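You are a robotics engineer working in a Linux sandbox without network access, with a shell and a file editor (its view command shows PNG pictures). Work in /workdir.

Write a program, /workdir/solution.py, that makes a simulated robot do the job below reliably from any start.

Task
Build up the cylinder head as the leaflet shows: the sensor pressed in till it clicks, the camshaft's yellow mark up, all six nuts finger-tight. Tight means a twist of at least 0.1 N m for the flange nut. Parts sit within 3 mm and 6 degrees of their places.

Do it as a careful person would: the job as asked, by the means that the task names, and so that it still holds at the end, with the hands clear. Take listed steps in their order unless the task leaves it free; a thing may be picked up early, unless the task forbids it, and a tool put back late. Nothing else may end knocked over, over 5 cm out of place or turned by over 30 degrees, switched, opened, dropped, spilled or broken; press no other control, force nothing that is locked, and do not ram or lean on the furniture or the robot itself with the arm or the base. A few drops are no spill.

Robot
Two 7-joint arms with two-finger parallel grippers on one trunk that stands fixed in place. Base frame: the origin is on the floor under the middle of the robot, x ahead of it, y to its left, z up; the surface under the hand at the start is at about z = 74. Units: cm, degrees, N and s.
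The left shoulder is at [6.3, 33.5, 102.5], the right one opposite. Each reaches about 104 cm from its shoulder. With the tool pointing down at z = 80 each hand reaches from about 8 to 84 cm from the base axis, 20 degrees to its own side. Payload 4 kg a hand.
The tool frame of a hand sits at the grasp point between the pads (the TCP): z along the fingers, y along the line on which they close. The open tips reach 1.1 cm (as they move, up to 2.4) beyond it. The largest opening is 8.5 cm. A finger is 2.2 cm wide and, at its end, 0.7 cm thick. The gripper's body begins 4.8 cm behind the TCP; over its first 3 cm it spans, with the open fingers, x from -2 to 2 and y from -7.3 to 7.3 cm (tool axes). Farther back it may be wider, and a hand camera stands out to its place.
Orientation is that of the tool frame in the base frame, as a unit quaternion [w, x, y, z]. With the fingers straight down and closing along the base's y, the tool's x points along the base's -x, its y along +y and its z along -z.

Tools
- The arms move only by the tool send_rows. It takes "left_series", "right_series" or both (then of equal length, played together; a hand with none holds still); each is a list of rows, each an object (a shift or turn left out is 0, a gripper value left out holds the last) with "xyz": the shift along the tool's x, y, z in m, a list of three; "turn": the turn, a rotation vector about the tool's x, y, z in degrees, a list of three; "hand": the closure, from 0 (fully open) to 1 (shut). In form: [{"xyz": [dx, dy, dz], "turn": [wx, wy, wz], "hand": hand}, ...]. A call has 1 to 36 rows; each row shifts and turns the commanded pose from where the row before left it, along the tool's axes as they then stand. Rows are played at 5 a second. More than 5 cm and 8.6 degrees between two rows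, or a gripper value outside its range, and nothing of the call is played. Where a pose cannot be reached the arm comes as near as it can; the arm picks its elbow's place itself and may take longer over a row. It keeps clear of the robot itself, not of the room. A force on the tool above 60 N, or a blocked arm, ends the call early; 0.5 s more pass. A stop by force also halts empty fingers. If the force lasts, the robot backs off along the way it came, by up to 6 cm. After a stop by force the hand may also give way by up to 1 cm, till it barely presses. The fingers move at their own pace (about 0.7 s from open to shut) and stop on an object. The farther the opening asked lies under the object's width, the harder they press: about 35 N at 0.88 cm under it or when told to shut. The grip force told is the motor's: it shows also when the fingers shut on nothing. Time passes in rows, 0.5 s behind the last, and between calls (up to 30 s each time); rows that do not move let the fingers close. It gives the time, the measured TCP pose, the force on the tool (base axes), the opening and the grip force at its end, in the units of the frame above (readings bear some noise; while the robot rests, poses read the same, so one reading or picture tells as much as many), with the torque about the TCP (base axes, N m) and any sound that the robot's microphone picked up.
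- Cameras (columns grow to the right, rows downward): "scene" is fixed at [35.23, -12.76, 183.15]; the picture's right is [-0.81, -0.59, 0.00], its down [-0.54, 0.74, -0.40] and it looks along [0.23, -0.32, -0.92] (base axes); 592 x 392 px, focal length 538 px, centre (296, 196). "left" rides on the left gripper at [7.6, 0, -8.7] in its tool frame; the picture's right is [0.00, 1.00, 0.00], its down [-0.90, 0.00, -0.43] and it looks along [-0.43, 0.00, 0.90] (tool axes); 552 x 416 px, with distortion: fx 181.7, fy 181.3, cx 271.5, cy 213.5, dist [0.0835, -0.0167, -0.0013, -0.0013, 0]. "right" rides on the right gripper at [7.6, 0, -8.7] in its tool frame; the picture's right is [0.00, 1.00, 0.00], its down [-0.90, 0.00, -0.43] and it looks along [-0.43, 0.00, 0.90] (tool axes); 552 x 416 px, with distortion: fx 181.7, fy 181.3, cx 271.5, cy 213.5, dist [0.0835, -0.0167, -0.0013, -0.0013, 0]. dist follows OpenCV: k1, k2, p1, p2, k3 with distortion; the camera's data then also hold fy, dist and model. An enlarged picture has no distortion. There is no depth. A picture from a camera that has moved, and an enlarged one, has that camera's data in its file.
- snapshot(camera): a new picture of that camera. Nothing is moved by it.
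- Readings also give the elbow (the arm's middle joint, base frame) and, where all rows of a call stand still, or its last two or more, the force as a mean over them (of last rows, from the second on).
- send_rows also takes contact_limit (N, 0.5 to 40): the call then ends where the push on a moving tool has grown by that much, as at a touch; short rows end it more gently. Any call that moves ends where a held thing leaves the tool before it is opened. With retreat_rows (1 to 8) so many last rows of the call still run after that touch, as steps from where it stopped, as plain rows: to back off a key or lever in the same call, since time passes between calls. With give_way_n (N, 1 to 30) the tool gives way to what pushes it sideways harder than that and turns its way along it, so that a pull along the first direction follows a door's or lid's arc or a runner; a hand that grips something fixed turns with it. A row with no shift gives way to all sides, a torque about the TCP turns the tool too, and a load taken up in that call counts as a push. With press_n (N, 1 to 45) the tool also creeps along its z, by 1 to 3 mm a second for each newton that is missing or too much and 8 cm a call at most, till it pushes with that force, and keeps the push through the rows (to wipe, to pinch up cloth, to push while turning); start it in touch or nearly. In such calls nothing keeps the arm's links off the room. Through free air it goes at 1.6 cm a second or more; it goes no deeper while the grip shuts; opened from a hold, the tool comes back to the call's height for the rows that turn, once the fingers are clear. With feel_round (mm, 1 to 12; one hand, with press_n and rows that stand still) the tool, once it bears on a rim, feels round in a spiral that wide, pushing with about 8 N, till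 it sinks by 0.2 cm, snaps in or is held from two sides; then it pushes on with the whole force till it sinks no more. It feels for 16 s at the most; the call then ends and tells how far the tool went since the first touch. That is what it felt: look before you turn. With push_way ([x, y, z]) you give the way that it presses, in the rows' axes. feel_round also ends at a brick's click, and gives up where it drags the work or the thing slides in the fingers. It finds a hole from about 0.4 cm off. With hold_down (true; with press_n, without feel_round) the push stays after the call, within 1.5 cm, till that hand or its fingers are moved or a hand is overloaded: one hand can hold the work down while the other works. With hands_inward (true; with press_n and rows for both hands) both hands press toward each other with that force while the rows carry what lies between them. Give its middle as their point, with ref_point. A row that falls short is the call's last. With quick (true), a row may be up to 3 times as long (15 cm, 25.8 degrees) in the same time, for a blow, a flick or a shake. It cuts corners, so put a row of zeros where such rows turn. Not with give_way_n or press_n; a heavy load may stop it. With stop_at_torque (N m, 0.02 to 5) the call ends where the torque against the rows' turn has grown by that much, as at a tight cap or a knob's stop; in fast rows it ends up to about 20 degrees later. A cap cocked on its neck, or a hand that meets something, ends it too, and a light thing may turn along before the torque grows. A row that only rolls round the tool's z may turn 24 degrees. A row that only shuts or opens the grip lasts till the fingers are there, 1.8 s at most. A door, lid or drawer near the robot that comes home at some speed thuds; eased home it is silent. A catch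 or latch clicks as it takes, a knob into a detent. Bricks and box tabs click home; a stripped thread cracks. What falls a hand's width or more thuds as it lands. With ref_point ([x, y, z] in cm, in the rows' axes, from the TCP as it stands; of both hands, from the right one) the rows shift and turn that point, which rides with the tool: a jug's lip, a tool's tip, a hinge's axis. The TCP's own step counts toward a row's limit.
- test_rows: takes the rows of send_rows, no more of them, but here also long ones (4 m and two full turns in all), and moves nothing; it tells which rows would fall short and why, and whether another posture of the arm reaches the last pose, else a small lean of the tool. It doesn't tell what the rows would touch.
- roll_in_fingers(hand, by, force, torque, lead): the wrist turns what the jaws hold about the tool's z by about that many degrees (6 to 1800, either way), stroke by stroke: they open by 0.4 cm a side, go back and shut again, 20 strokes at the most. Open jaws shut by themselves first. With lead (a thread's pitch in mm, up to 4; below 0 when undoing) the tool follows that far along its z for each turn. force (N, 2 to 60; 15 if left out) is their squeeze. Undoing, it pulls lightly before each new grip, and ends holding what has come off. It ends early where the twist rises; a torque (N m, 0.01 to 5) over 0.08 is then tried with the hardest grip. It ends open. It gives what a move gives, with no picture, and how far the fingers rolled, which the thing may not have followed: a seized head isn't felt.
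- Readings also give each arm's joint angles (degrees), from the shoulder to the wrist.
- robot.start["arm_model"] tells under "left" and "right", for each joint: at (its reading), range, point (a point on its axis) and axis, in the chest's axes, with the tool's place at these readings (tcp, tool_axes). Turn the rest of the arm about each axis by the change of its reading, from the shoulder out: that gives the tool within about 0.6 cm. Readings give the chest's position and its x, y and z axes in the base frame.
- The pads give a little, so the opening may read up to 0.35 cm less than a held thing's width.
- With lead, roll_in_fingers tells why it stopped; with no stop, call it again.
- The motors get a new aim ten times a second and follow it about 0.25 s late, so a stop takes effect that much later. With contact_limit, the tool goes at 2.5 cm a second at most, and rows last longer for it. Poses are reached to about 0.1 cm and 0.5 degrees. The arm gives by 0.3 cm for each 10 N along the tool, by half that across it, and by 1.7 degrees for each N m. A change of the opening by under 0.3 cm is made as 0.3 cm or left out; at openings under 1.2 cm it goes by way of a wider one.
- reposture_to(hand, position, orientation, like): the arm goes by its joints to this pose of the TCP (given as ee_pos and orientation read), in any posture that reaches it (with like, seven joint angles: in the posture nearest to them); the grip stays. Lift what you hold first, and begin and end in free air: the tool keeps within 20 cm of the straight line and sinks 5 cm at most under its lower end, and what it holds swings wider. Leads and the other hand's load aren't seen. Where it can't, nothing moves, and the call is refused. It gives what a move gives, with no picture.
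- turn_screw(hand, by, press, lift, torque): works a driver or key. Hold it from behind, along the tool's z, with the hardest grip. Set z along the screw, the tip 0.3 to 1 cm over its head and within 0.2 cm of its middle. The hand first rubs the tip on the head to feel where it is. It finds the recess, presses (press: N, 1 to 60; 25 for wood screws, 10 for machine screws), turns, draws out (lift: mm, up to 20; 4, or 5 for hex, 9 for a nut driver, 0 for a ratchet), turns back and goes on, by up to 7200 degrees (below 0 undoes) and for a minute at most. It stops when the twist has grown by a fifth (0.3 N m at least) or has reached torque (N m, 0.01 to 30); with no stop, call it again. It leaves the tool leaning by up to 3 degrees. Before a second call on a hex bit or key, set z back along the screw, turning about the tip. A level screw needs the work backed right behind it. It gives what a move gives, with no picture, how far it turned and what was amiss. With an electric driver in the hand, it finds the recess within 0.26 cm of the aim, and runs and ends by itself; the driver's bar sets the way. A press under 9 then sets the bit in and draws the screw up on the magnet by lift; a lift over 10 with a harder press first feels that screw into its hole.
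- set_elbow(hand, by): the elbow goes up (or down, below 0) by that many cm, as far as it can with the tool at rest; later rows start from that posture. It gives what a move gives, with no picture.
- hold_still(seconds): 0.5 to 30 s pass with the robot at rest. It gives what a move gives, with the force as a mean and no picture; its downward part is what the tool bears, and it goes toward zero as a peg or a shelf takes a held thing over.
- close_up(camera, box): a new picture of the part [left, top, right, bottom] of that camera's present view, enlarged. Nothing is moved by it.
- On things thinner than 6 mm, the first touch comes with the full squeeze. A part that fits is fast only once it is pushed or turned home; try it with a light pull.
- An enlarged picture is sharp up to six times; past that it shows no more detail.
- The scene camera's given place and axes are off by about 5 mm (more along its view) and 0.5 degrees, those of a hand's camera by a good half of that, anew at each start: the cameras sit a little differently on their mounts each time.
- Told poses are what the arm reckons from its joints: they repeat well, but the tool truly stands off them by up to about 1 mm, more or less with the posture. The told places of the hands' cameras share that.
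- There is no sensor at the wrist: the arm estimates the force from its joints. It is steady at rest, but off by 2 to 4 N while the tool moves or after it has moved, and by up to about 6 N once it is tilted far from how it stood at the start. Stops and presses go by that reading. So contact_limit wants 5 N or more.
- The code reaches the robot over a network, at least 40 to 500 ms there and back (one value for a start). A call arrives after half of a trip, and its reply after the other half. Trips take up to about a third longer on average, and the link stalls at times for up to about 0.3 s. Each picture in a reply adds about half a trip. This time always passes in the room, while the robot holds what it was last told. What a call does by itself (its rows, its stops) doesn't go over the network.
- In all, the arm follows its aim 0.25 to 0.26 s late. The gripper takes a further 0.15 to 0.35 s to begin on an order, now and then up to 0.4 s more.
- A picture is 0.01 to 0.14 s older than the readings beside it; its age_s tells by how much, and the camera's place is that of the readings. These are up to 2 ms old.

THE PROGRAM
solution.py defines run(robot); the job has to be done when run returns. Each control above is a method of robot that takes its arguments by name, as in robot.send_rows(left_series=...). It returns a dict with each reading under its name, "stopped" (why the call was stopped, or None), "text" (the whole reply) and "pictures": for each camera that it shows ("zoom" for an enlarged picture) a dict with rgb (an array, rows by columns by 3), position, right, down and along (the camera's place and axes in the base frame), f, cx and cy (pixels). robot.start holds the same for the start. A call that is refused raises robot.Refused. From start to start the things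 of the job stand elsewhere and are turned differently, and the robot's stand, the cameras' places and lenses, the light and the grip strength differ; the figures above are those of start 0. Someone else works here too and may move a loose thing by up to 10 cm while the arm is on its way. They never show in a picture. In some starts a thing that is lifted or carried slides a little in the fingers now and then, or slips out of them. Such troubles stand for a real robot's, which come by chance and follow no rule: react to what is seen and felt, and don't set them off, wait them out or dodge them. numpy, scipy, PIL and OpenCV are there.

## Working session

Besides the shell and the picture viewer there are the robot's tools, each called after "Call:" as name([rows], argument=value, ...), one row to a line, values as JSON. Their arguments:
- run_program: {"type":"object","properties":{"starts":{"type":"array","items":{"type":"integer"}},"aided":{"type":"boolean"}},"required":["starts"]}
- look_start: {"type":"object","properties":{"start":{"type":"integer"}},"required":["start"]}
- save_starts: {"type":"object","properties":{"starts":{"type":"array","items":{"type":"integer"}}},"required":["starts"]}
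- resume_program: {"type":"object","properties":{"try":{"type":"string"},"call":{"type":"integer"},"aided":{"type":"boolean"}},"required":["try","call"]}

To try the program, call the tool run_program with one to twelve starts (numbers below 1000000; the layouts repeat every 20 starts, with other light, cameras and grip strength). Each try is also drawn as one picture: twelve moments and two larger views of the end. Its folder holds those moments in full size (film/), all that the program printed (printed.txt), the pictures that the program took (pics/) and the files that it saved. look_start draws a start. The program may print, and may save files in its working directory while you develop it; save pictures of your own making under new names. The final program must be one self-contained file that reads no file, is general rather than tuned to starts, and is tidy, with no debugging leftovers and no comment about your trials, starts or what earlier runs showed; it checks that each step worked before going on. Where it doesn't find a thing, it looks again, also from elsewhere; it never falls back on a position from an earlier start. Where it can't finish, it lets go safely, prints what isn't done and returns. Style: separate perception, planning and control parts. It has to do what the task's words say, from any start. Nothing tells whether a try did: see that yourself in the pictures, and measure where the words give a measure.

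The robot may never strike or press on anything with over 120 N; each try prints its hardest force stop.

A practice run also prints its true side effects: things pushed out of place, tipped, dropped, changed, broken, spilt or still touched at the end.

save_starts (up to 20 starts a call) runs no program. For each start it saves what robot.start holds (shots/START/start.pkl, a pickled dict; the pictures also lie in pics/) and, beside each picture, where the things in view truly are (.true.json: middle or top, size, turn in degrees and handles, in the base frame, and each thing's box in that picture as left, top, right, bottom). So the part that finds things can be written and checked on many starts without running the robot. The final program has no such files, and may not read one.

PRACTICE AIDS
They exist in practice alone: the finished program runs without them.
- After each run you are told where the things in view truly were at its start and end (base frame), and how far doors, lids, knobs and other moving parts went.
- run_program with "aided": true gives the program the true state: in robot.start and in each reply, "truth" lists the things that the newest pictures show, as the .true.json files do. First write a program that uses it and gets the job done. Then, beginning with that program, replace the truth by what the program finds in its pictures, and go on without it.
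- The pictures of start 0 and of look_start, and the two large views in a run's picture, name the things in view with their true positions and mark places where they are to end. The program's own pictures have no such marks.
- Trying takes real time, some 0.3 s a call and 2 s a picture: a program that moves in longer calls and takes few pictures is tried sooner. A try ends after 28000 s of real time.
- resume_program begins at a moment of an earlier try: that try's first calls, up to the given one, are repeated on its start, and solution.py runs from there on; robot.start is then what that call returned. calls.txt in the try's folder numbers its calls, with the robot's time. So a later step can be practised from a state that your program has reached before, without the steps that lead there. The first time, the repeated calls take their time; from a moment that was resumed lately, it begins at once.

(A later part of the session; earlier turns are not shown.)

```bash
cd /workdir && cp -r src src_v9 && ls && wc -l src/*.py && cat src/50_job.py
```

```text
__pycache__
a1.py
a10.py
a11.py
a12.py
a13.py
a14.py
a15.py
a16.py
a17.py
a18.py
a19.py
a2.py
a20.py
a3.py
a4.py
a5.py
a6.py
a7.py
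a8.py
a9.py
b1.py
b2.py
b3.py
b4.py
both.sh
build.sh
bund.pkl
bund.py
c1.py
c10.py
c11.py
c12.py
c2.py
c3.py
c4.py
c5.py
c6.py
c7.py
c8.py
c9.py
camdev.py
chaos.py
d1.py
d2.py
d3.py
d4.py
d5.py
d6.py
dev0.py
drops.py
dv.py
e1.py
e2.py
e3.py
e4.py
e5.py
e6.py
e7.py
e8.py
ed.py
exp_arm.py
f1.py
fing.pkl
fitdev.py
fitfing.py
fithead.py
fithead2.py
fitparts.py
fp2.py
g1.py
g10.py
g2.py
g3.py
g4.py
g5.py
g6.py
g7.py
g8.py
g9.py
gmm.py
grid.py
head_p.pkl
heads.pkl
heads20.pkl
hook.py
lab.py
late.py
leaf.py
leafdev.py
lib.py
mc.py
mc2.py
mc3.py
mkscenes.py
mont.py
nuts.py
part.py
pfit.py
pics
rp.py
rp2.py
runs
scenes
seg.sh
shots
solution.py
src
src_v1
src_v2
src_v3
src_v4
src_v5
src_v6
src_v7
src_v8
src_v9
start0
stub.py
survey_only.py
t1.py
t2.py
t3.py
t4.py
t5.py
tr.py
tri.py
two.sh
unused.py
v
   103 src/00_geometry.py
   427 src/10_models.py
    91 src/15_kinds.py
   339 src/20_pictures.py
   322 src/25_scene.py
   100 src/27_checks.py
   115 src/30_reach.py
   370 src/33_holds.py
    65 src/35_routes.py
   137 src/40_arm.py
   517 src/50_job.py
  2586 total


# ======================================================================================
# Control: looking round, and handling the parts
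# ======================================================================================

NUT_TRAVEL = 0.7            # from where a nut rests on its thread down to the cap
THREAD_LEAD = 1.25          # mm
NUT_TORQUE = 0.2            # N m
PATIENCE = 16               # how many transfers and mishaps may pass before a further seat is filled
MOST_VAIN_SEARCHES = 8
SEARCH_PLACES = ((0, 2), (-34, 2), (36, 2), (-17, 14), (17, 14), (-17, -9), (17, -9), (0, 16), (0, -11),
                 (-34, 20), (36, 20), (-52, 0), (54, 0))      # in the head's frame


class Fitter:
    """The two arms at the bench. One of them works while the other is parked."""

    def __init__(self, robot):
        self.robot = robot
        self.arms = {side: Arm(robot, side) for side in ("left", "right")}
        self.arm, self.scene = self.arms["right"], None
        self.failures, self.vain_searches = [], 0

    def planner(self):
        return Planner(self.scene, {side: arm.bare_reach for side, arm in self.arms.items()}, self.failures)

    def travel(self, goal, opening=None):
        """Takes the working arm to the goal; by way of its parking place, if it has wound itself up."""
        load = self.arm.load
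        self.arm.raise_elbow()
        if self.arm.winding > 85:
            self.park()
        if self.arm.load is not load:
            raise Trouble(f"the {load.kind.name} has slipped out")
        self.cross(goal, opening)

    def cross(self, goal, opening):
        """Takes the working arm over all that is known to the goal."""
        arm, load = self.arm, self.arm.load
        pace = (3.0, 5.0) if load and load.kind is CAMSHAFT else ()
        for _ in range(3):
            if self.scene is None:
                legs = [[arm.reach.leaned_in(pose) for pose in arm.reach.swing(arm.pose, goal, arm.twist)]]
            else:
                skin = np.vstack([GRIPPER_SKIN, *([load.skin[::3]] if load else [])])
                legs = route(arm.reach, self.scene.relief(), skin, arm.pose, goal, arm.twist)
            stop = arm.follow([pose for leg in legs for pose in paced(leg, *pace)], opening)
            if stop or arm.load is not load:
                raise Trouble(stop or f"the {load.kind.name} has slipped out")
            distance, angle = gap_between(arm.pose, legs[-1][-1])
            if distance < 0.6 and angle < 2.5:
                return
            arm.raise_elbow()
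        raise Trouble("the arm did not get where it was sent")

    def park(self):
        arm = self.arm
        if gap_between(arm.pose, arm.reach.parking())[0] > 2:
            self.cross(arm.reach.parking(), None if arm.load else FULL_OPENING)
        if arm.winding > 30:
            arm.unwind()

    def use(self, side):
        if side != self.arm.side:
            self.park()
            self.arm = self.arms[side]
        return self.arm

    # --- Looking

    def overlook(self, target, height):
        """Brings a camera high over the target."""
        arm = min(self.arms.values(), key=lambda arm: arm.reach.viewpoint(target, height)[1] + (arm is not self.arm))
        self.travel(self.use(arm.side).reach.viewpoint(target, height)[0], FULL_OPENING)
        self.arm.calibrate()

    def first_views(self):
        """Views in which to look for the head."""
        for pictures in (self.robot.snapshot(camera="scene")["pictures"], self.robot.start["pictures"]):
            yield View(pictures["scene"], camera_pose(pictures["scene"]))
        for bearing in (0, -40, 40, -70, 70):
            target = carry(turn(Z, bearing), (62, 0, BENCH_HEIGHT))
            self.overlook(target, 48)
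            yield self.arm.view(target, 4)

    def locate_head(self):
        """Finds the head, first roughly and then from close by."""
        for first in self.first_views():
            rough = find_head(first)
            if rough:
                self.scene, top = scene_from(first, rough), carry(rough.pose, 8 * Z)
                self.overlook(carry(rough.pose, 2 * Y), 38)
                view = self.arm.view(top, 14)
                for leeway in (1.5, 0.7, 0.2):
                    fit = head_near(view, self.scene, top, leeway)
                    self.scene.head = Thing(HEAD, levelled(fit.pose))
                if fit.support > GOOD_SUPPORT:
                    first.pose = self.scene.head.pose @ inverse(rough.pose) @ first.pose
                    self.scene = scene_from(first, self.scene.head)
                    return
        raise Trouble("the cylinder head is nowhere to be seen")

    def locate_leaflet(self):
        """Finds the leaflet, of which the arms have to keep clear."""
        for place in carry(self.scene.head.pose, [(x, 29, 0) for x in (0, -16, 16)]):
            self.overlook(place, 58)
            if leaflet := find_leaflet(self.arm.view(place, 1), self.scene.head):
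                self.scene.fixtures.append(leaflet)
                self.scene.lay_ground()
                return

    def survey(self):
        for self.arm in self.arms.values():
            self.park()
            self.arm.calibrate()
        self.locate_head()
        self.locate_leaflet()

    def sweep(self, place):
        """Looks over the bench round that place for the large things. It gives close views of all else."""
        scene, place, closer = self.scene, np.r_[place[:2], self.scene.level], []
        self.overlook(place, 36)
        unread = self.arm.view(place, 7)
        wide = copy(unread)
        scene.note_bench(wide)
        scene.observe(wide, WOODEN_KINDS)
        scene.lay_ground()
        scene.observe(wide, (CAMSHAFT,))
        spots = [patch.mean(0) for patch in scene.unexplained(wide, 0.5) if np.ptp(patch, axis=0).max() < 14]
        spots = [spot for spot in spots if np.linalg.norm(spot - place) < 30]
        while spots:
            group = [spot for spot in spots if np.linalg.norm(spot - spots[0]) < 13]
            view = self.arm.view((np.min(group, 0) + np.max(group, 0)) / 2, 15)
            closer.append(view)
            spots = [spot for spot in spots[1:] if not view.holds(view.project(spot), 3.5 * view.scale(spot))]
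        return unread, closer

    @property
    def sidestep(self):
        """How far beside the usual places to look from, after searches that were in vain."""
        return 7 * turn(Z, 137 * self.vain_searches)[:2, 0] * (self.vain_searches > 0)

    def search(self, seats, *first):
        """Looks over the bench, from ever new places, till it knows of a part for each of the seats."""
        scene, wides, pending = self.scene, [], []
        scene.loose = [thing for thing in scene.loose if thing.support > FAIR_SUPPORT]
        places = [*first, *carry(scene.head.pose, lifted(SEARCH_PLACES + self.sidestep, 0, 2))]
        for place in places:
            wide, closer = self.sweep(place)
            wides, pending = wides + [wide], pending + closer
            if len(wides) == len(places) or all(map(scene.one, (CAMSHAFT, *WOODEN_KINDS))):
                while pending:
                    scene.observe(pending.pop(0), SMALL_KINDS)
                if not scene.lacks(seats):
                    return wides
        self.vain_searches += 1
        return wides

    def search_seats(self, seats, place, within):
        """Looks whether a missing part has dropped into one of the empty seats that lie so near that place."""
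        for seat in seats:
            if self.scene.lacks(seats) and not seat.thing and np.linalg.norm(seat.pose[:2, 3] - place[:2]) < within:
                seat.thing = Thing(seat.kind, seat.pose)
                self.scene.fitted.append(seat.thing)
                with suppress(Trouble):
                    self.inspect(seat)

    def search_head(self, kind):
        """Looks into the head for a part of that kind that has fallen into it."""
        def view_down_on(place):
            self.overlook(place, 22)
            view = self.arm.view(place, 30)
            self.arm.correct(view, view_error(view, scene, place))
            return view

        scene, places = self.scene, lifted(np.outer((-7, 0, 7), (1, 0)) + self.sidestep / 2, RAIL_TOP, 2)
        thing = max((fallen_in(view_down_on(place), scene, kind) for place in carry(scene.head.pose, places)),
                    key=lambda thing: thing.evidence)
        if thing.support > GOOD_SUPPORT and thing.evidence > 25:
            again = fallen_in(view_down_on(thing.middle), scene, kind)
            if again.support > FAIR_SUPPORT and np.linalg.norm(again.middle - thing.middle) < 0.7:
                scene.loose.append(max(thing, again, key=lambda thing: thing.evidence))

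    def take_stock(self, seats, due, place):
        """Looks for what is missing after a mishap at that place; `due` are the seats that are to be filled next."""
        self.search_seats(due, place, 4)
        self.search(seats, place)
        self.search_seats(due, place, np.inf)
        for kind in self.scene.lacks(seats) - {CAMSHAFT}:
            self.search_head(kind)

    def look_at(self, thing, near, shunned=()):
        """A close view of the thing, by the working arm if it can have one."""
        for side in sorted(self.arms, key=lambda side: side != self.arm.side):
            pose = lookout(self.arms[side].reach, self.scene, thing, near, shunned)
            if pose is not None:
                self.use(side)
                self.travel(pose, FULL_OPENING)
                return self.arm.view(thing.middle, min(28, 160 / thing.kind.radius))
        raise Trouble(f"there is no view of the {thing.kind.name}")

    # --- Taking and putting

    def choose(self, seats):
        """The next transfer, planned on a fresh look at its part. A part that lies badly is freed first."""
        scene, kind, seen, searched = self.scene, seats[0].kind, [], False
        for _ in range(16):
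            planner = self.planner()
            fresh, stale = ([thing for thing in scene.candidates(kind) if (thing in seen) == was_seen]
                            for was_seen in (True, False))
            transfer = planner.next_transfer(fresh, seats, self.arm.side)
            if transfer and transfer.cost < MOST_COST:
                return transfer
            if stale:
                likely = planner.next_transfer(stale, seats, self.arm.side)
                thing, near = (likely.thing, likely.pick) if likely else (stale[0], self.arm.pose)
                place = thing.middle
                self.use(likely.side if likely else self.arm.side)
                scene.observe(self.look_at(thing, near), SMALL_KINDS if kind in SMALL_KINDS else (kind,), thing)
                seen += [thing for thing in scene.loose if np.linalg.norm(thing.middle - place) < 3]
            elif scene.lacks(seats) and not searched:
                searched = bool(self.search(seats, self.arm.pose[:3, 3]))
            elif way := planner.way_to_free(fresh):
                (self.haul if kind is CAMSHAFT else self.shove)(way)
                seen = []
            elif transfer := transfer or planner.clearing(fresh, self.arm.side):
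                return transfer
            else:
                break
        raise Trouble(f"no further {kind.name} " + ("can be taken" if scene.candidates(kind) else "is to be seen"))

    def shove(self, shove):
        """Pushes a part along with the shut fingers."""
        arm = self.use(shove.side)
        self.failures.append(shove.start)
        self.travel(moved(shove.start, HOVER * Z), 0.0)
        arm.feel(shove.start)
        if gap_between(arm.pose, shove.start)[0] < 0.3:
            arm.feel(moved(shove.start, shove.push), stride=0.3)
            gone = (arm.pose - shove.start)[:3, 3] * [1, 1, 0]
            shove.thing.pose = moved(shove.thing.pose, gone - 0.4 * unit(shove.push))
            arm.move(moved(arm.pose, -0.3 * unit(shove.push)))
        arm.move(moved(arm.pose, HOVER * Z))

    def grasp(self, transfer):
        """Grips the part, after a last look from just above it. It gives the part's pose in the tool's frame."""
        arm, thing = self.use(transfer.side), transfer.thing
        hold, back = inverse(transfer.pick) @ thing.pose, way_in(transfer.pick)
        self.failures.append(transfer.pick)
        self.travel(moved(transfer.pick, 2 * back + Z), self.planner().widest_opening(transfer))
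        pose = lying_pose(arm.view(carry(transfer.pick, 2 * Z), 35), self.scene, thing)
        if pose is None:
            raise Trouble(f"the {thing.kind.name} is not where it was")
        pick = pose @ inverse(hold)
        arm.feel(moved(pick, 2 * back), moved(pick, 0.6 * back))
        arm.feel(pick)
        if gap_between(arm.pose, pick)[0] > 0.3:
            raise Trouble(f"the fingers met something on their way to the {thing.kind.name}")
        arm.grip(0)
        if not -0.4 < arm.opening - transfer.width < 0.25:
            raise Trouble(f"the fingers did not close on the {thing.kind.name}")
        return nudge(step_between(arm.pose, pick) * [1, 0, 1, 0, 1, 0]) @ hold

    def take(self, transfer):
        hold, arm, thing = self.grasp(transfer), self.arm, transfer.thing
        arm.load = Thing(thing.kind, hold)
        self.scene.loose.remove(thing)
        if arm.move(moved(arm.pose, HOVER * Z)) or not arm.load:
            raise Trouble(f"the {thing.kind.name} did not come up")
        self.failures.pop()

    def haul(self, transfer):
        """Slides a part over the bench, with the end that is held just off it."""
        hold, arm = self.grasp(transfer), self.arm
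        ends = [moved(pose, 0.5 * Z) for pose in (arm.pose, transfer.goal @ inverse(hold))]
        arm.follow(paced([arm.pose, *ends], 0.5, 1.5))
        transfer.thing.pose = arm.pose @ hold
        self.let_go(transfer.thing.kind.play)

    def lower(self, place, goal):
        """Lowers the held part to its goal. It tells whether the part got near enough to be let go."""
        arm, hold = self.arm, self.arm.load.pose

        def height():
            return (arm.pose @ hold)[2, 3] - place.pose[2, 3]

        tool, rise = goal @ inverse(hold), goal[2, 3] - place.pose[2, 3]
        highest = min(place.drop + 0.28, max(rise + 0.3, place.entry - 1.3)) if place.entry else rise + 1.0
        arm.feel(moved(tool, (place.entry + 0.4 - rise) * Z))
        arm.feel(moved(tool, -0.2 * Z * (rise < 0.1)), stride=0.3)
        if height() > highest and place.entry and place.kind not in (FOLLOWER, CAMSHAFT):
            arm.push_down(10, feel_round=3)
        return height() < highest

    def put(self, place, goal, seats):
        """Brings the held part to its goal and lets it go. If it slides in the fingers, it may go elsewhere."""
        arm, scene = self.arm, self.scene
        for _ in range(5):
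            above = place.entry + 1.2 - (goal[2, 3] - place.pose[2, 3])
            self.travel(moved(goal, above * Z) @ inverse(arm.load.pose))
            view = arm.view(carry(arm.pose, arm.load.middle), min(45, 170 / place.kind.radius))
            arm.load, has_slid = held_pose(view, arm.pose, arm.load)
            if not has_slid:
                if place in seats:
                    arm.correct(view, view_error(view, scene, goal[:3, 3], arm.load.body.at(arm.pose)))
                self.failures.append(goal @ inverse(arm.load.pose))
                if self.lower(place, goal):
                    self.failures.pop()
                    break
                if not arm.load or arm.move(moved(arm.pose, 1.5 * Z)) or not arm.load:
                    raise Trouble(f"the {place.kind.name} has slipped out")
            place, goal = self.place_for_load(seats)
        else:
            raise Trouble(f"the {place.kind.name} does not go into its place")
        self.let_go(place.kind.play)
        place.thing = Thing(place.kind, moved(goal, (place.pose[2, 3] - goal[2, 3]) * Z))
        (scene.fitted if place in seats else scene.loose).append(place.thing)
        return place

    def place_for_load(self, seats):
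        arm, seats = self.arm, [seat for seat in seats if seat.kind is self.arm.load.kind]
        found = self.planner().resting_place(arm.side, arm.load, arm.opening, seats)
        if found is None:
            raise Trouble(f"there is no place to set the {arm.load.kind.name} down")
        return found

    def let_go(self, play):
        arm = self.arm
        arm.load = None
        arm.grip(arm.opening + play)
        backed = moved(arm.pose, 2 * way_in(arm.pose))
        arm.move(backed, moved(backed, 2 * Z))

    def back_off(self):
        """Takes the tool up and away from whatever went wrong."""
        arm = self.arm
        arm.send([{}] * 4)
        if arm.load:
            arm.move(moved(arm.pose, HOVER * Z))
        else:
            self.let_go(1.0 if arm.read("gripper_force") > 5 else 0.0)

    # --- Making sure of a fitted part

    def inspect(self, seat):
        """How much too high the part stands in its seat. One that sits askew counts as loose again."""
        thing, eyes, sightings = seat.thing, [], []
        for _ in range(3):
            view = self.look_at(thing, self.arm.pose, eyes)
            self.arm.correct(view, view_error(view, self.scene, thing.middle))
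            seen = seated_pose(view, self.scene, thing)
            eyes.append(view.eye)
            off = step_between(thing.pose, seen.pose)
            askew = np.linalg.norm(off[:2]) > 0.22 or np.linalg.norm(off[3:5 if thing.kind.turns > 2 else 6]) > 4
            if seen.support < 0.55:
                continue
            if not askew:
                thing.pose = thing.pose @ turn(Z, off[5] * (thing.kind is NUT))
                return off[2]
            if any(np.linalg.norm(seen.middle - earlier.middle) < 0.7 for earlier in sightings):
                self.scene.loose.append(seen)
                break
            sightings.append(seen)
        self.scene.fitted.remove(thing)
        seat.thing = None
        raise Trouble(f"the {thing.kind.name} does not sit in its place")

    def come_down_on(self, thing, height, width, yaws):
        """Brings the fingertips straight down to that height on the thing, or till they touch."""
        found = self.planner().upright_tool(thing, height, width, yaws)
        if found is None:
            raise Trouble(f"the {thing.kind.name} cannot be reached from above")
        arm, tool = self.use(found[0]), found[1]
        self.travel(moved(tool, 2.5 * Z), 2 * width)
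        arm.feel(moved(tool, 0.6 * Z))
        arm.feel(tool, stride=0.3)
        return arm

    def press(self, thing):
        """Presses the thing down with the shut fingers, harder and harder. It tells whether it clicked."""
        arm = self.come_down_on(thing, thing.kind.body.points[:, 2].max(), 0.0, range(0, 360, 15))
        arm.sounds.clear()
        for force in (20, 32, 45):
            if not arm.sounds:
                arm.push_down(force)
        arm.move(moved(arm.pose, HOVER * Z))
        return bool(arm.sounds)

    def screw_down(self, nut, bottom):
        """Turns the nut down to that height with the fingers. It tells whether the twist came to what is asked."""
        arm = self.come_down_on(nut, 0.35, 1.3, heading(nut.pose[:3, 0]) + np.arange(0, 360, 60))
        stop = None
        while not stop and carry(arm.pose, fingertip(1.3) * Z)[2] > bottom + 0.2:
            stop = arm.roll(900, THREAD_LEAD, NUT_TORQUE)
        arm.move(moved(arm.pose, HOVER * Z))
        nut.pose = moved(nut.pose, (bottom - nut.pose[2, 3]) * Z)
        return bool(stop) and "torque" in stop

    def secure(self, seat):
        """Checks a part that has been put in, and presses or screws it home where it has to be."""
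        thing, proud = seat.thing, self.inspect(seat)
        for _ in range(3):
            if thing.kind is NUT:
                thing.pose = moved(thing.pose, max(proud, 0) * Z)
                tight = self.screw_down(thing, seat.pose[2, 3] - NUT_TRAVEL)
                proud = self.inspect(seat)
                seat.fast = tight and proud < 0.25
            elif thing.kind is SENSOR:
                clicked = self.press(thing)
                seat.fast = self.inspect(seat) < (0.3 if clicked else 0.12)
            elif proud < 0.25:
                return
            else:
                self.press(thing)
                proud = self.inspect(seat)
            if seat.fast:
                return
        raise Trouble(f"the {thing.kind.name} does not go home")

    # --- The job

    def build(self, steps):
        """Fills the seats step by step. After a mishap it takes stock and goes on."""
        seats = [seat for step in steps for seat in step]
        for wide in self.search(seats):
            self.scene.note_clutter(copy(wide))
        self.scene.lay_ground()
        doubtful, scene_of_mishap, most_filled, patience = [], None, 0, PATIENCE
        while True:
            empty = next(filter(None, ([seat for seat in step if not seat.thing] for step in steps)), [])
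            doubtful = [seat for seat in doubtful if seat.thing]
            filled = sum(bool(seat.thing) for seat in seats)
            if filled > most_filled and not doubtful:
                most_filled, patience = filled, PATIENCE
            try:
                if self.arm.load:
                    self.put(*self.place_for_load([]), [])
                elif scene_of_mishap is not None:
                    self.take_stock(seats, empty, scene_of_mishap)
                    scene_of_mishap, doubtful = None, exposed(steps)
                elif doubtful:
                    self.secure(doubtful[0])
                    doubtful.pop(0)
                elif not empty:
                    return
                elif patience <= 0:
                    raise Trouble(f"the {empty[0].kind.name} gets no nearer to its place")
                else:
                    patience -= 1
                    transfer = self.choose(empty)
                    self.take(transfer)
                    place = self.put(transfer.seat, transfer.goal, empty)
                    if place in empty:
                        doubtful = [place] + [seat for seat in exposed(steps) if len(empty) == 1 and seat is not place]
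            except Trouble:
                patience -= 1
                scene_of_mishap, doubtful = self.arm.pose[:3, 3], exposed(steps)
                self.back_off()
                if patience <= 0 or self.vain_searches > MOST_VAIN_SEARCHES:
                    raise

    def stand_clear(self):
        """Sets down what is still held, and parks the working arm."""
        for action in (lambda: self.arm.load and self.put(*self.place_for_load([]), []), self.park):
            try:
                action()
            except Trouble:
                self.back_off()


def exposed(steps):
    """The filled seats whose parts could still be knocked out, and put back."""
    covers = {ADJUSTER: FOLLOWER, FOLLOWER: CAMSHAFT, CAMSHAFT: CAP, CAP: NUT}
    filled = [seat for step in steps for seat in step if seat.thing]
    fitted = {seat.kind for seat in filled}
    return [seat for seat in filled if not seat.fast and covers.get(seat.kind) not in fitted]


def scene_from(view, head):
    scene = Scene(head)
    scene.note_bench(view, doubt=2)
    scene.lay_ground()
    return scene


def levelled(pose):
    return moved(turn(Z, heading(pose[:3, 0])), (*pose[:2, 3], BENCH_HEIGHT))


def seats_in(head):
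    """The seats in the order of the leaflet's steps."""
    def seat(kind, place, drop, entry):
        return Seat(kind, head @ shift(*place), drop, entry)

    return ([seat(ADJUSTER, (x, BORE_Y, 5.0), 1.2, 2.2) for x in VALVE_X],
            [seat(FOLLOWER, (x, 0, 8.2), 0, 0.5) for x in VALVE_X],
            [seat(SENSOR, (*BOSS, BOSS_TOP), 0.7, 1.65)],
            [seat(CAMSHAFT, (0, 0, CAM_AXIS), 0, 4.5)],
            [seat(CAP, (x, 0, CAM_AXIS), 1.5, 2.95) for x in TOWER_X],
            [seat(NUT, (x, y, 13.8), 0, 0.45) for x in TOWER_X for y in both(STUD_Y)])


def run(robot):
    fitter, steps = Fitter(robot), seats_in(np.eye(4))
    try:
        fitter.survey()
        steps = seats_in(fitter.scene.head.pose)
        fitter.build(steps)
    except Trouble as trouble:
        undone = Counter(seat.kind.name for step in steps for seat in step
                         if not seat.thing or (seat.kind in (SENSOR, NUT) and not seat.fast))
        print(f"Giving up: {trouble}. Not done:", ", ".join(f"{count} x {name}" for name, count in undone.items()))
    else:
        print("Done: all parts were seen in their places, the sensor is home and the nuts are tight.")
    finally:
        fitter.stand_clear()
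```

```bash
cd /workdir && cat src/25_scene.py src/27_checks.py
```

```text
# ======================================================================================
# Perception: the things on the bench
# ======================================================================================

BENCH_HEIGHT = 74.0
LEAST_SUPPORT, FAIR_SUPPORT, GOOD_SUPPORT = 0.38, 0.49, 0.58
TIPPINGS = np.array([turn(Y, pitch) @ turn(X, roll) for pitch in range(-20, 21, 2) for roll in range(-20, 21, 2)])


def camera_pose(picture):
    axes = np.array([picture["right"], picture["down"], picture["along"]]).T
    return pose_of(Rotation.from_matrix(axes).as_matrix(), picture["position"])


def swivelled(kind, pose, yaws):
    """The pose, turned by each yaw about the upright through the thing's middle."""
    middle = shift(*carry(pose, kind.middle))
    return [middle @ turn(Z, yaw) @ inverse(middle) @ pose for yaw in yaws]


def distinct(matches, count, apart=(3, 40)):
    """The best matches whose poses differ by more than that distance or angle."""
    kept = []
    for match in sorted(matches, key=lambda match: -match[0]):
        if len(kept) < count and all(np.any(np.array(gap_between(match[1], other[1])) > apart) for other in kept):
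            kept.append(match)
    return kept


def bench_points(view, level):
    """The points of the bench's top that the view shows bare."""
    return view.at_height(view.bare[view.rays(view.bare)[:, 2] < -0.2], level)


def inside(outline, point):
    """How far the point lies inside a convex outline on the bench."""
    return cv2.pointPolygonTest(outline, (float(point[0]), float(point[1])), True)


def find_large(view, kind, spots, yaws, fits_in):
    """Finds a large thing that stands near one of the spots, turned by one of yaws(spot)."""
    gains = gains_over(view, np.where(view.blocked, UNKNOWN, BENCH))
    matches = [match_colours(view, gains, kind.body, [moved(turn(Z, yaw), spot) for yaw in yaws(spot)], 9)[0]
               for spot in spots]
    things = [Thing(kind, np.eye(4), 0.0)]
    for _, pose in distinct([match for match in matches if fits_in(match[1])], 6, (4, 15)):
        for _ in range(2):
            _, pose = match_colours(view, gains, kind.body, swivelled(kind, pose, range(-8, 9, 2)), 3, 80)[0]
        fit = fit_edges(view, kind.body, pose, pose, (0.7, 0.7, 0.4, 0.1, 0.1, 2))
        things.append(Thing(kind, fit.pose, fit.support))
    return max(things, key=lambda thing: thing.support)


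def find_head(view):
    """The head, which stands on the bench and faces the robot; None where it is not seen."""
    points = bench_points(view, BENCH_HEIGHT)
    points = points[np.hypot(*points[:, :2].T) < 125]
    if len(points) < 100:
        return None
    bench = cv2.convexHull(np.float32(points[:, :2]))
    spots = [np.array([x, y, BENCH_HEIGHT]) for x in range(0, 106, 13) for y in range(-91, 92, 13)
             if inside(bench, (x, y)) > 0 and np.hypot(x, y) < 105]
    head = find_large(view, HEAD, spots, lambda spot: heading(spot) - 90 + np.arange(-72, 73, 12),
                      lambda pose: inside(bench, pose[:3, 3]) > 5)
    return head if head.support > 0.5 else None


def find_leaflet(view, head):
    """The leaflet, which stands behind the head and faces it; None where it is not seen."""
    spots = carry(head.pose, [(x, y, 0) for x in range(-26, 27, 13) for y in (22, 35)])
    leaflet = find_large(view, LEAFLET, spots, lambda spot: heading(head.pose[:3, 0]) + np.arange(-30, 31, 10),
                         lambda pose: True)
    return leaflet if leaflet.support > 0.65 else None


def is_tipped(pose):
    return np.abs(pose[2, :3]).max() < np.cos(np.radians(1.5))


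def stands_out(view, gains, thing):
    """Whether the thing's silhouette differs from the background; of a standing adjuster, its top."""
    body = thing.body
    if thing.kind is ADJUSTER and thing.pose[2, 2] > 0.9:
        body = body.only([-2, -1])
    region = view.mask(body)
    judged = region & gains.any(0)
    return judged.sum() > 0.35 * region.sum() and np.mean(gains[UNKNOWN, judged] > 1) > 0.6


def rule_out(thing, other):
    """Whether the two cannot both be there."""
    if thing.kind is other.kind and thing.kind not in SMALL_KINDS:
        return True
    apart = np.linalg.norm(thing.middle - other.middle)
    return apart < 1.0 or (apart < thing.kind.radius + other.kind.radius and (
        thing.body.contains(other.skin, -0.25).any() or other.body.contains(thing.skin, -0.25).any()))


def marked_roll(view, pose):
    """The camshaft's pose, rolled so that its mark falls where the view shows yellow and its cams on edges."""
    red, green, blue = cv2.split(np.float32(view.rgb) + 6)
    yellow = np.float32((green > 2.1 * blue) & (green > 0.65 * red))
    yellow = cv2.GaussianBlur(yellow, (0, 0), 0.3 * view.scale(pose[:3, 3]))
    mark = CAMSHAFT.body.only(CAMSHAFT.body.materials == BRASS)
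    rolled = [pose @ turn(X, roll) for roll in sorted(range(-180, 180, 4), key=abs)]
    matches = distinct([(yellow[view.mask(mark.at(pose))].sum(), pose) for pose in rolled], 2, (3, 50))
    fits = [fit_edges(view, CAMSHAFT.body, pose, pose, (0.1, 0.1, 0.1, 5, 0.3, 0.3), coarse=False)
            for score, pose in matches if score >= 0.5 * matches[0][0]]
    return max(fits, key=lambda fit: fit.support).pose


class Scene:
    """What is known of the bench: the fixtures, the loose parts and those that are fitted."""

    def __init__(self, head):
        self.head, self.fixtures = head, [head]
        self.loose, self.fitted, self.clutter = [], [], []
        self.flat = Relief(head.pose @ shift(-80, -40), 0.1, np.full((900, 1650), self.level, np.float32))
        self.bare = Relief(self.flat.frame, 1.0, np.zeros((90, 165), np.uint8))
        self.bench = np.float32(carry(head.pose, lifted(rectangle(both(20), both(10)), 0, 2))[:, :2])
        self.lay_ground()

    @property
    def level(self):
        return self.head.pose[2, 3]

    def lay_ground(self):
        """Maps the tops of all that stays in place. Beyond the bench's sides and back it puts walls."""
        ground = self.flat.raised_by(*(thing.body for thing in self.fixtures))
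        self.footing = ground.widened(-0.2)
        corners = np.int32(ground.cells(lifted(self.bench, self.level, 2)))
        free = cv2.fillConvexPoly(np.zeros(ground.heights.shape, np.uint8), corners, 1)
        free[:int(ground.cells(carry(self.head.pose, -7 * Y))[1]), corners[:, 0].min():corners[:, 0].max()] = 1
        self.ground = ground.raised_by(*self.clutter)
        np.maximum(self.ground.heights, self.level + 14, out=self.ground.heights, where=free == 0)

    def things(self, but=None):
        return [thing for thing in (*self.fixtures, *self.fitted, *self.loose) if thing is not but]

    def screen(self, but=None):
        return join(*(thing.body for thing in self.things(but)))

    def one(self, kind):
        return next((thing for thing in self.things() if thing.kind is kind), None)

    def lacks(self, seats):
        """The kinds of which fewer loose parts are known than there are empty seats for them."""
        needed = Counter(seat.kind for seat in seats if not seat.thing)
        return set(needed - Counter(thing.kind for thing in self.loose if thing.support > FAIR_SUPPORT))

    def candidates(self, kind):
        """The loose parts of that kind; but only those in the head, if there are any, as they are in the way."""
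        loose = [thing for thing in self.loose if thing.kind is kind]
        return [thing for thing in loose if thing.middle[2] > self.level + DECK and kind is not CAMSHAFT] or loose

    def inland(self, points):
        """How far each point lies inside the bench's known outline."""
        sides = unit(np.roll(self.bench, -1, 0) - self.bench)[:, ::-1] * [-1, 1]
        return (points[..., :2] @ sides.T - np.sum(sides * self.bench, 1)).min(-1)

    def note_bench(self, view, doubt=0):
        """Adds what the view shows bare to what is known of the bench's top, but for a rim of doubt."""
        seen, cells = 0 * self.bare.heights, np.int32(np.round(self.bare.cells(bench_points(view, self.level))))
        cells = cells[np.all((cells >= 0) & (cells < seen.shape[::-1]), 1)]
        seen[cells[:, 1], cells[:, 0]] = 1
        self.bare.heights |= cv2.erode(cv2.morphologyEx(seen, cv2.MORPH_CLOSE, disc(2)), disc(doubt))
        for whole in blobs(cv2.morphologyEx(self.bare.heights, cv2.MORPH_CLOSE, disc(2)), 100)[:1]:
            self.bench = cv2.convexHull(np.float32(np.vstack([self.bare.points(whole)[:, :2], self.bench])))[:, 0]

    def gains(self, view, known):
        """The colour gains over the flat tops of the bench and of these things."""
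        rows, columns = np.mgrid[2:view.size[1]:4, 2:view.size[0]:4]
        inland = cv2.resize(self.inland(view.at_height(np.dstack([columns, rows]), self.level)), tuple(view.size))
        on_bench = np.uint8(inland > 3)
        if len(view.bare):
            cv2.fillConvexPoly(on_bench, cv2.convexHull(np.int32(view.bare)), 1)
        background = np.uint8(np.where(on_bench & (inland > -1), BENCH, UNKNOWN))
        bodies = join(*(thing.body for thing in known))
        view.paint(background, bodies)
        view.paint(background, bodies.only(~np.isin(bodies.materials, (WOOD, PLATE))), value=UNKNOWN)
        plain = np.uint8(np.isin(background, (BENCH, WOOD, PLATE)) & ~view.blocked)
        background[cv2.erode(plain, disc(1 + 0.08 * view.scale_at_height(self.level))) == 0] = UNKNOWN
        return gains_over(view, background)

    def resting_poses(self, view, kind, pose):
        """The poses near that one, seen at the same place, in which the thing may rest."""
        def along_ray(pose, rise):
            middle = carry(pose, kind.middle)
            return moved(pose, view.at_height(view.project(middle), middle[2] + rise) - middle)

        def dropped(pose, tippings):
            for _ in range(3):
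                middle = shift(*carry(pose, kind.middle))
                tipped = middle @ tippings @ inverse(middle) @ pose
                gaps = self.footing.clearance(tipped, kind.skin)
                best = np.argmax(gaps - 0.3 * np.sqrt(1 - np.minimum(tippings[:, 2, 2], 1)))
                if abs(gaps[best]) < 0.1:
                    under = self.ground.widened(0.3).clearance([middle], [0 * Z])[0]
                    overhangs = under > 0.4 + np.ptp(carry(pose, kind.skin)[:, 2]) / 2
                    return [] if overhangs and len(tippings) == 1 else [along_ray(tipped[best], -gaps[best])]
                pose = along_ray(pose, -gaps[best])
            return []

        lowest = carry(pose, kind.skin)[:, 2].min()
        on_bench = along_ray(pose, self.level - lowest)
        if kind in WOODEN_KINDS:
            return [on_bench]
        poses = [resting for start in (on_bench, along_ray(on_bench, PLATE_TOP), pose)
                 for tippings in (np.eye(4)[None], TIPPINGS)[kind is CAMSHAFT:] for resting in dropped(start, tippings)]
        return [pose for _, pose in distinct([(-index, pose) for index, pose in enumerate(poses)], 3, (0.3, 3))]

    def settle(self, view, kind, pose, leeway, screen, coarse=True):
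        """Fits the thing to the view's edges; a tipped thing is free to tip further."""
        frame = moved(turn(Z, heading(pose[:3, 0])), carry(pose, kind.middle))
        tipping = (0.15, 3, 3) if is_tipped(pose) else (0.01, 0.02, 0.02)
        swivel = 15 if kind is NUT and coarse else leeway * 30 / kind.radius
        if kind is CAMSHAFT:
            rough = fit_edges(view, kind.body, pose, frame, (2 * leeway, leeway, 0.15, 0.01, 1, 1), screen, coarse)
            pose, tipping, coarse = marked_roll(view, rough.pose), (0.15, 5, 1), False
            frame = moved(frame, carry(pose, kind.middle) - frame[:3, 3])
        fit = fit_edges(view, kind.body, pose, frame, (leeway, leeway, *tipping, swivel), screen, coarse)
        return Thing(kind, fit.pose, fit.support, fit.samples, unit(frame[:3, 3] - view.eye))

    def recognise(self, view, gains, kinds, patch):
        """The thing of one of these kinds that best explains a patch of the picture, or None."""
        screen = join(*(thing.body for thing in self.fixtures))
        ray = unit(view.rays(patch[len(patch) // 2]))
        enter, leave = screen.crossings([view.eye], [ray])
        level = max([self.level, *(view.eye[2] + ray[2] * enter[leave > enter])]) if kinds[0].radius < 4 else self.level
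        spot = view.at_height(patch.mean(0), level + 0.8) - 0.8 * Z
        size = np.linalg.norm(patch - patch.mean(0), axis=1).max() / view.scale(spot)
        matches = []
        for kind in [kind for kind in kinds if kind.radius < 4 * size]:
            reach = abs(size - kind.radius) + 0.15 * kind.radius + 0.5
            for rest, like in kind.rests:
                poses = [kind.laid(rest, yaw, spot) for yaw in range(0, 360 // like, 15 if kind.radius < 5 else 6)]
                found = match_colours(view, gains, kind.body, poses, reach, 22 + 2 * kind.radius)
                matches += [(*match, kind) for match in distinct(found, 2)]
        matches.sort(key=lambda match: -match[0])
        rivals = []
        for score, pose, kind in matches[:6]:
            if score < max(0.6 * matches[0][0], 0.25 * kind.radius ** 2):
                continue
            _, pose = match_colours(view, gains, kind.body, swivelled(kind, pose, range(-6, 7, 3)), 0.5, 70)[0]
            for resting in self.resting_poses(view, kind, pose):
                thing = self.settle(view, kind, resting, 0.12 + 0.015 * kind.radius, screen)
                if thing.support > LEAST_SUPPORT and stands_out(view, gains, thing):
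                    oddness = 0.03 * is_tipped(resting) + 0.2 * (resting[2, 2] < -0.5)
                    rivals.append((thing, 0.7 * score / matches[0][0] - oddness))
        most = max([20, *(thing.evidence for thing, _ in rivals)])
        return max(rivals, key=lambda rival: rival[1] + 0.5 * rival[0].evidence / most, default=[None])[0]

    def shows(self, view, thing):
        """Whether the view shows enough of the thing to judge by."""
        points = thing.skin[np.linspace(0, len(thing.kind.skin) - 1, 60, dtype=int)]
        points = points[view.holds(view.project(points))]
        column, row = np.int32(view.project(points)).T
        points = points[~view.blocked[row, column]]
        if len(points) < {CAMSHAFT: 58, **dict.fromkeys(WOODEN_KINDS, 40)}.get(thing.kind, 52):
            return False
        enter, leave = self.head.body.crossings(points, unit(view.eye - points), 0.1)
        return np.sum(~np.any(leave > np.maximum(enter, 0), 1)) > 35

    def observe(self, view, kinds, afresh=None):
        """Brings the beliefs about things of these kinds in line with the view."""
        beliefs, doubted = self.fixtures if kinds is WOODEN_KINDS else self.loose, []
        for thing in [thing for thing in beliefs if thing.kind in kinds and self.shows(view, thing)]:
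            again = self.settle(view, thing.kind, thing.pose, 0.1, self.screen(but=thing), False)
            if again.support < max(GOOD_SUPPORT, thing.support - 0.1) or thing is afresh:
                beliefs.remove(thing)
                doubted.append(thing)
            thing.support, thing.samples = again.support, again.samples
            if again.support > GOOD_SUPPORT:
                thing.pose, thing.sight = again.pose, again.sight
        gains = self.gains(view, self.things() if kinds is SMALL_KINDS else self.fixtures)
        scale = view.scale_at_height(self.level)
        odd = np.uint8(gains[WOOD if kinds is WOODEN_KINDS else UNKNOWN] > 1.2)
        odd = cv2.morphologyEx(odd, cv2.MORPH_CLOSE, disc(1))
        regions = [view.mask(thing.body) & gains.any(0) for thing in doubted]
        doubted = [thing for thing, region in zip(doubted, regions)
                   if thing.support > GOOD_SUPPORT or odd[region].sum() >= 0.15 * region.sum()]
        while True:
            wanted = [kind for kind in kinds if kind in SMALL_KINDS or not self.one(kind)]
            solid = cv2.morphologyEx(odd, cv2.MORPH_OPEN, disc(0.3 * scale))
            patches = wanted and blobs(solid, 0.5 * (scale * min(kind.radius for kind in wanted) ** 0.7) ** 2)
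            if not patches:
                break
            thing = self.recognise(view, gains, wanted, patches[0])
            covered = thing and view.mask(thing.body, 0.2 * scale)
            if thing and np.any(solid[covered]) and self.shows(view, thing):
                rivals = [thing, *(other for other in beliefs + doubted if rule_out(thing, other))]
                beliefs[:], doubted = ([other for other in some if other not in rivals] for some in (beliefs, doubted))
                beliefs.append(max(rivals, key=lambda rival: rival.evidence))
                gains[:, covered], odd[covered] = 0, 0
            else:
                odd[patches[0][:, 1], patches[0][:, 0]] = 0
        beliefs += doubted

    def unexplained(self, view, thickness):
        """The patches of the view, at least so thick, that nothing known explains, as points on the bench."""
        odd = np.uint8(self.gains(view, self.things())[UNKNOWN] > 1.2)
        odd = cv2.morphologyEx(odd, cv2.MORPH_OPEN, disc(thickness / 2 * view.scale_at_height(self.level)))
        return [view.at_height(patch, self.level) for patch in blobs(odd, 12)]

    def note_clutter(self, view):
        """Takes every bulky thing that is not known for a tall obstacle."""
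        for patch in self.unexplained(view, 4.5):
            corners = cv2.boxPoints(cv2.minAreaRect(np.float32(patch[:, :2])))
            self.clutter.append(prism("dark", corners, self.level, self.level + 24))

    def relief(self):
        """The tops of everything, in coarse cells."""
        return self.ground.raised_by(*(thing.body for thing in (*self.fitted, *self.loose))).coarser(4)

    def relief_around(self, kind, pose):
        """In fine cells, the tops that fingers have to mind at a part in that pose."""
        middle = carry(pose, kind.middle)
        others = [thing.body for thing in (*self.fitted, *self.loose) if thing.kind is not kind
                  or (kind is not CAMSHAFT and np.linalg.norm(thing.middle - middle) > 0.8)]
        return self.ground.around(middle, 13 + kind.radius).raised_by(*others).hollowed(kind.body.at(pose))


# ======================================================================================
# Perception: the head from close by, and the parts in the hand and in their seats
# ======================================================================================

def head_near(view, scene, point, leeway, screen=None):
    """The head's pose as the view shows it near that point."""
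    frame = pose_of(scene.head.pose[:3, :3], point)
    screens = [thing.body for thing in (*scene.fitted, *scene.loose)] + ([screen] if screen else [])
    return fit_edges(view, HEAD.body, scene.head.pose, frame, (leeway, leeway, 0.03, 0.02, 0.02, 2 * leeway),
                     join(*screens) if screens else None, leeway > 0.1)


def view_error(view, scene, point, screen=None):
    """How far off its place the view shows the head near that point."""
    fit = head_near(view, scene, point, 0.1, screen)
    if fit.support < 0.7:
        fit = max(fit, head_near(view, scene, point, 0.2, screen), key=lambda fit: fit.support)
    return (carry(fit.pose @ inverse(scene.head.pose), point) - point) * (fit.support > FAIR_SUPPORT)


def lying_pose(view, scene, thing):
    """Fits a loose part anew, from close by. It gives None where it is no longer there.

    A part that seems to have moved may only rest a step higher or lower than the last view suggested.
    """
    screen, spread, found = scene.screen(but=thing), (0.12, 0.12, 0.005, 0.05, 0.05, 4 / thing.kind.radius), []
    for rise in (0, 0.85, -0.85):
        guess = Thing(thing.kind, moved(thing.pose, np.multiply(thing.sight, rise / thing.sight[2])))
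        fit = fit_edges(view, thing.kind.body, guess.pose, shift(*guess.middle), spread, screen)
        if fit.samples < 30 and not rise:
            return thing.pose
        off = np.linalg.norm(carry(fit.pose, thing.kind.middle) - guess.middle)
        if fit.support > LEAST_SUPPORT and scene.footing.clearance([fit.pose], thing.kind.skin)[0] > -0.4 - (not rise):
            found.append((fit.support - off - 0.15 * bool(rise), fit.pose))
            if off < 0.3 and fit.support > FAIR_SUPPORT:
                break
    return max(found, key=lambda option: option[0], default=(0, None))[1]


def held_pose(view, tool, load):
    """Fits the part between the pads, and tells whether it has slid along them or swivelled on them."""
    kind, contact = load.kind, tool @ shift(z=1.6) @ turn(Y, angle_about(Y, Z, -tool[2, :3]))
    swivel, roll = 8 / max(1.0, kind.radius / 3), 5 if kind is CAMSHAFT else 0.7
    steady, free = (fit_edges(view, kind.body, tool @ load.pose, contact, spread) for spread in (
        (0.06, 0.04, 0.02, roll, 0.15 * kind.radius, 0.7), (0.25, 0.04, 0.4, roll, swivel, roll)))
    has_slid = free.support > steady.support + 0.1
    fit = free if has_slid else steady
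    if kind is CAMSHAFT:        # its roll shows but faintly, so it gets a fit of its own
        fit = fit_edges(view, kind.body, fit.pose, fit.pose, (0.02, 0.02, 0.02, 4, 0.2, 0.2))
    held = Thing(kind, inverse(tool) @ fit.pose, fit.support)
    return held, has_slid or np.linalg.norm(held.middle - load.middle) > 0.16 + 0.06 * kind.radius


def seated_pose(view, scene, thing):
    """Fits a part that has been put into its seat: first as if it sat well, then more freely.

    The free fit is void where it has sunk onto the seat's own edges or strayed onto a neighbour.
    """
    kind, screen = thing.kind, scene.screen(but=thing)
    body = kind.body.outlined_above(0.05) if kind is CAP else kind.body     # no seam shows between it and its tower
    pose = marked_roll(view, thing.pose) if kind is CAMSHAFT else thing.pose
    swing = 2 / kind.radius
    tight = np.array([0.04, 0.04, 0.15, 2 if kind is CAMSHAFT else swing, swing, 8 if kind is NUT else swing])
    fits = (fit_edges(view, body, pose, pose @ shift(*kind.middle), spread, screen)
            for spread in (tight, np.maximum(tight, [0.4, 0.4, 0.6, *[8 * swing] * 3])))
    well, free = (Thing(kind, fit.pose, fit.support) for fit in fits)
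    void = free.middle[2] < thing.middle[2] - 0.35 or any(
        rule_out(free, other) for other in scene.fitted if other.kind is kind and other is not thing)
    return well if void or free.support < well.support + 0.12 else free


def fallen_in(view, scene, kind):
    """The part of that kind that best explains those edges in the head which nothing known explains."""
    spots = carry(scene.head.pose, np.mgrid[-12:12.1:0.25, -5.5:5.6:0.25, 7:8].reshape(3, -1).T)
    centre, known = view.at_height(view.size / 2, spots[0, 2]), scene.screen()
    scale, tops = view.scale(centre), scene.ground.raised_by(*(thing.body for thing in scene.fitted)).widened(-0.15)
    view, matches, things = view.without(known, scale), [], []
    for (rest, like), pitch in product(kind.rests, (0, -25, 25)):
        across = (Y, X)[np.ptp(carry(rest, kind.skin), axis=0)[:2].argmax()]
        for yaw in range(0, 360 // like, 12):
            pose = kind.laid(turn(across, pitch) @ rest, yaw, centre)
            body = kind.body.at(pose)
            outline = body.outline[visible_outline(view, body, ())]
            points, _, normals = outline_in(view, outline[::1 + len(outline) // 70])
            poses = raised(np.tile(pose, (len(spots), 1, 1)), spots - centre)
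            poses[:, 2, 3] -= tops.clearance(poses, kind.skin[::2])
            pixels = view.project(points + poses[:, None, :3, 3] - pose[:3, 3])
            near = 1 / (1 + (view.edge_distance(pixels[..., 0], pixels[..., 1], normals) / scale / 0.1) ** 2)
            merits = (np.mean(near * view.holds(pixels), 1) - 0.2) * len(outline) ** 0.5
            matches.append((merits.max(), poses[merits.argmax()]))
    for _, pose in distinct(matches, 10, (0.6, 20)):
        for size in (1.0, 0.5):
            frame = shift(*carry(pose, kind.middle))
            fit = fit_edges(view, kind.body, pose, frame, size * np.array([0.15, 0.15, 0.3, 10, 10, 6]), known)
            pose, sight = fit.pose, unit(frame[:3, 3] - view.eye)
        gap = np.clip(tops.clearance([pose], kind.skin)[0], -0.25, 0.25)
        things.append(Thing(kind, moved(pose, -gap * sight / sight[2]), fit.support, fit.samples, sight))
    return max(things, key=lambda thing: thing.evidence)
```

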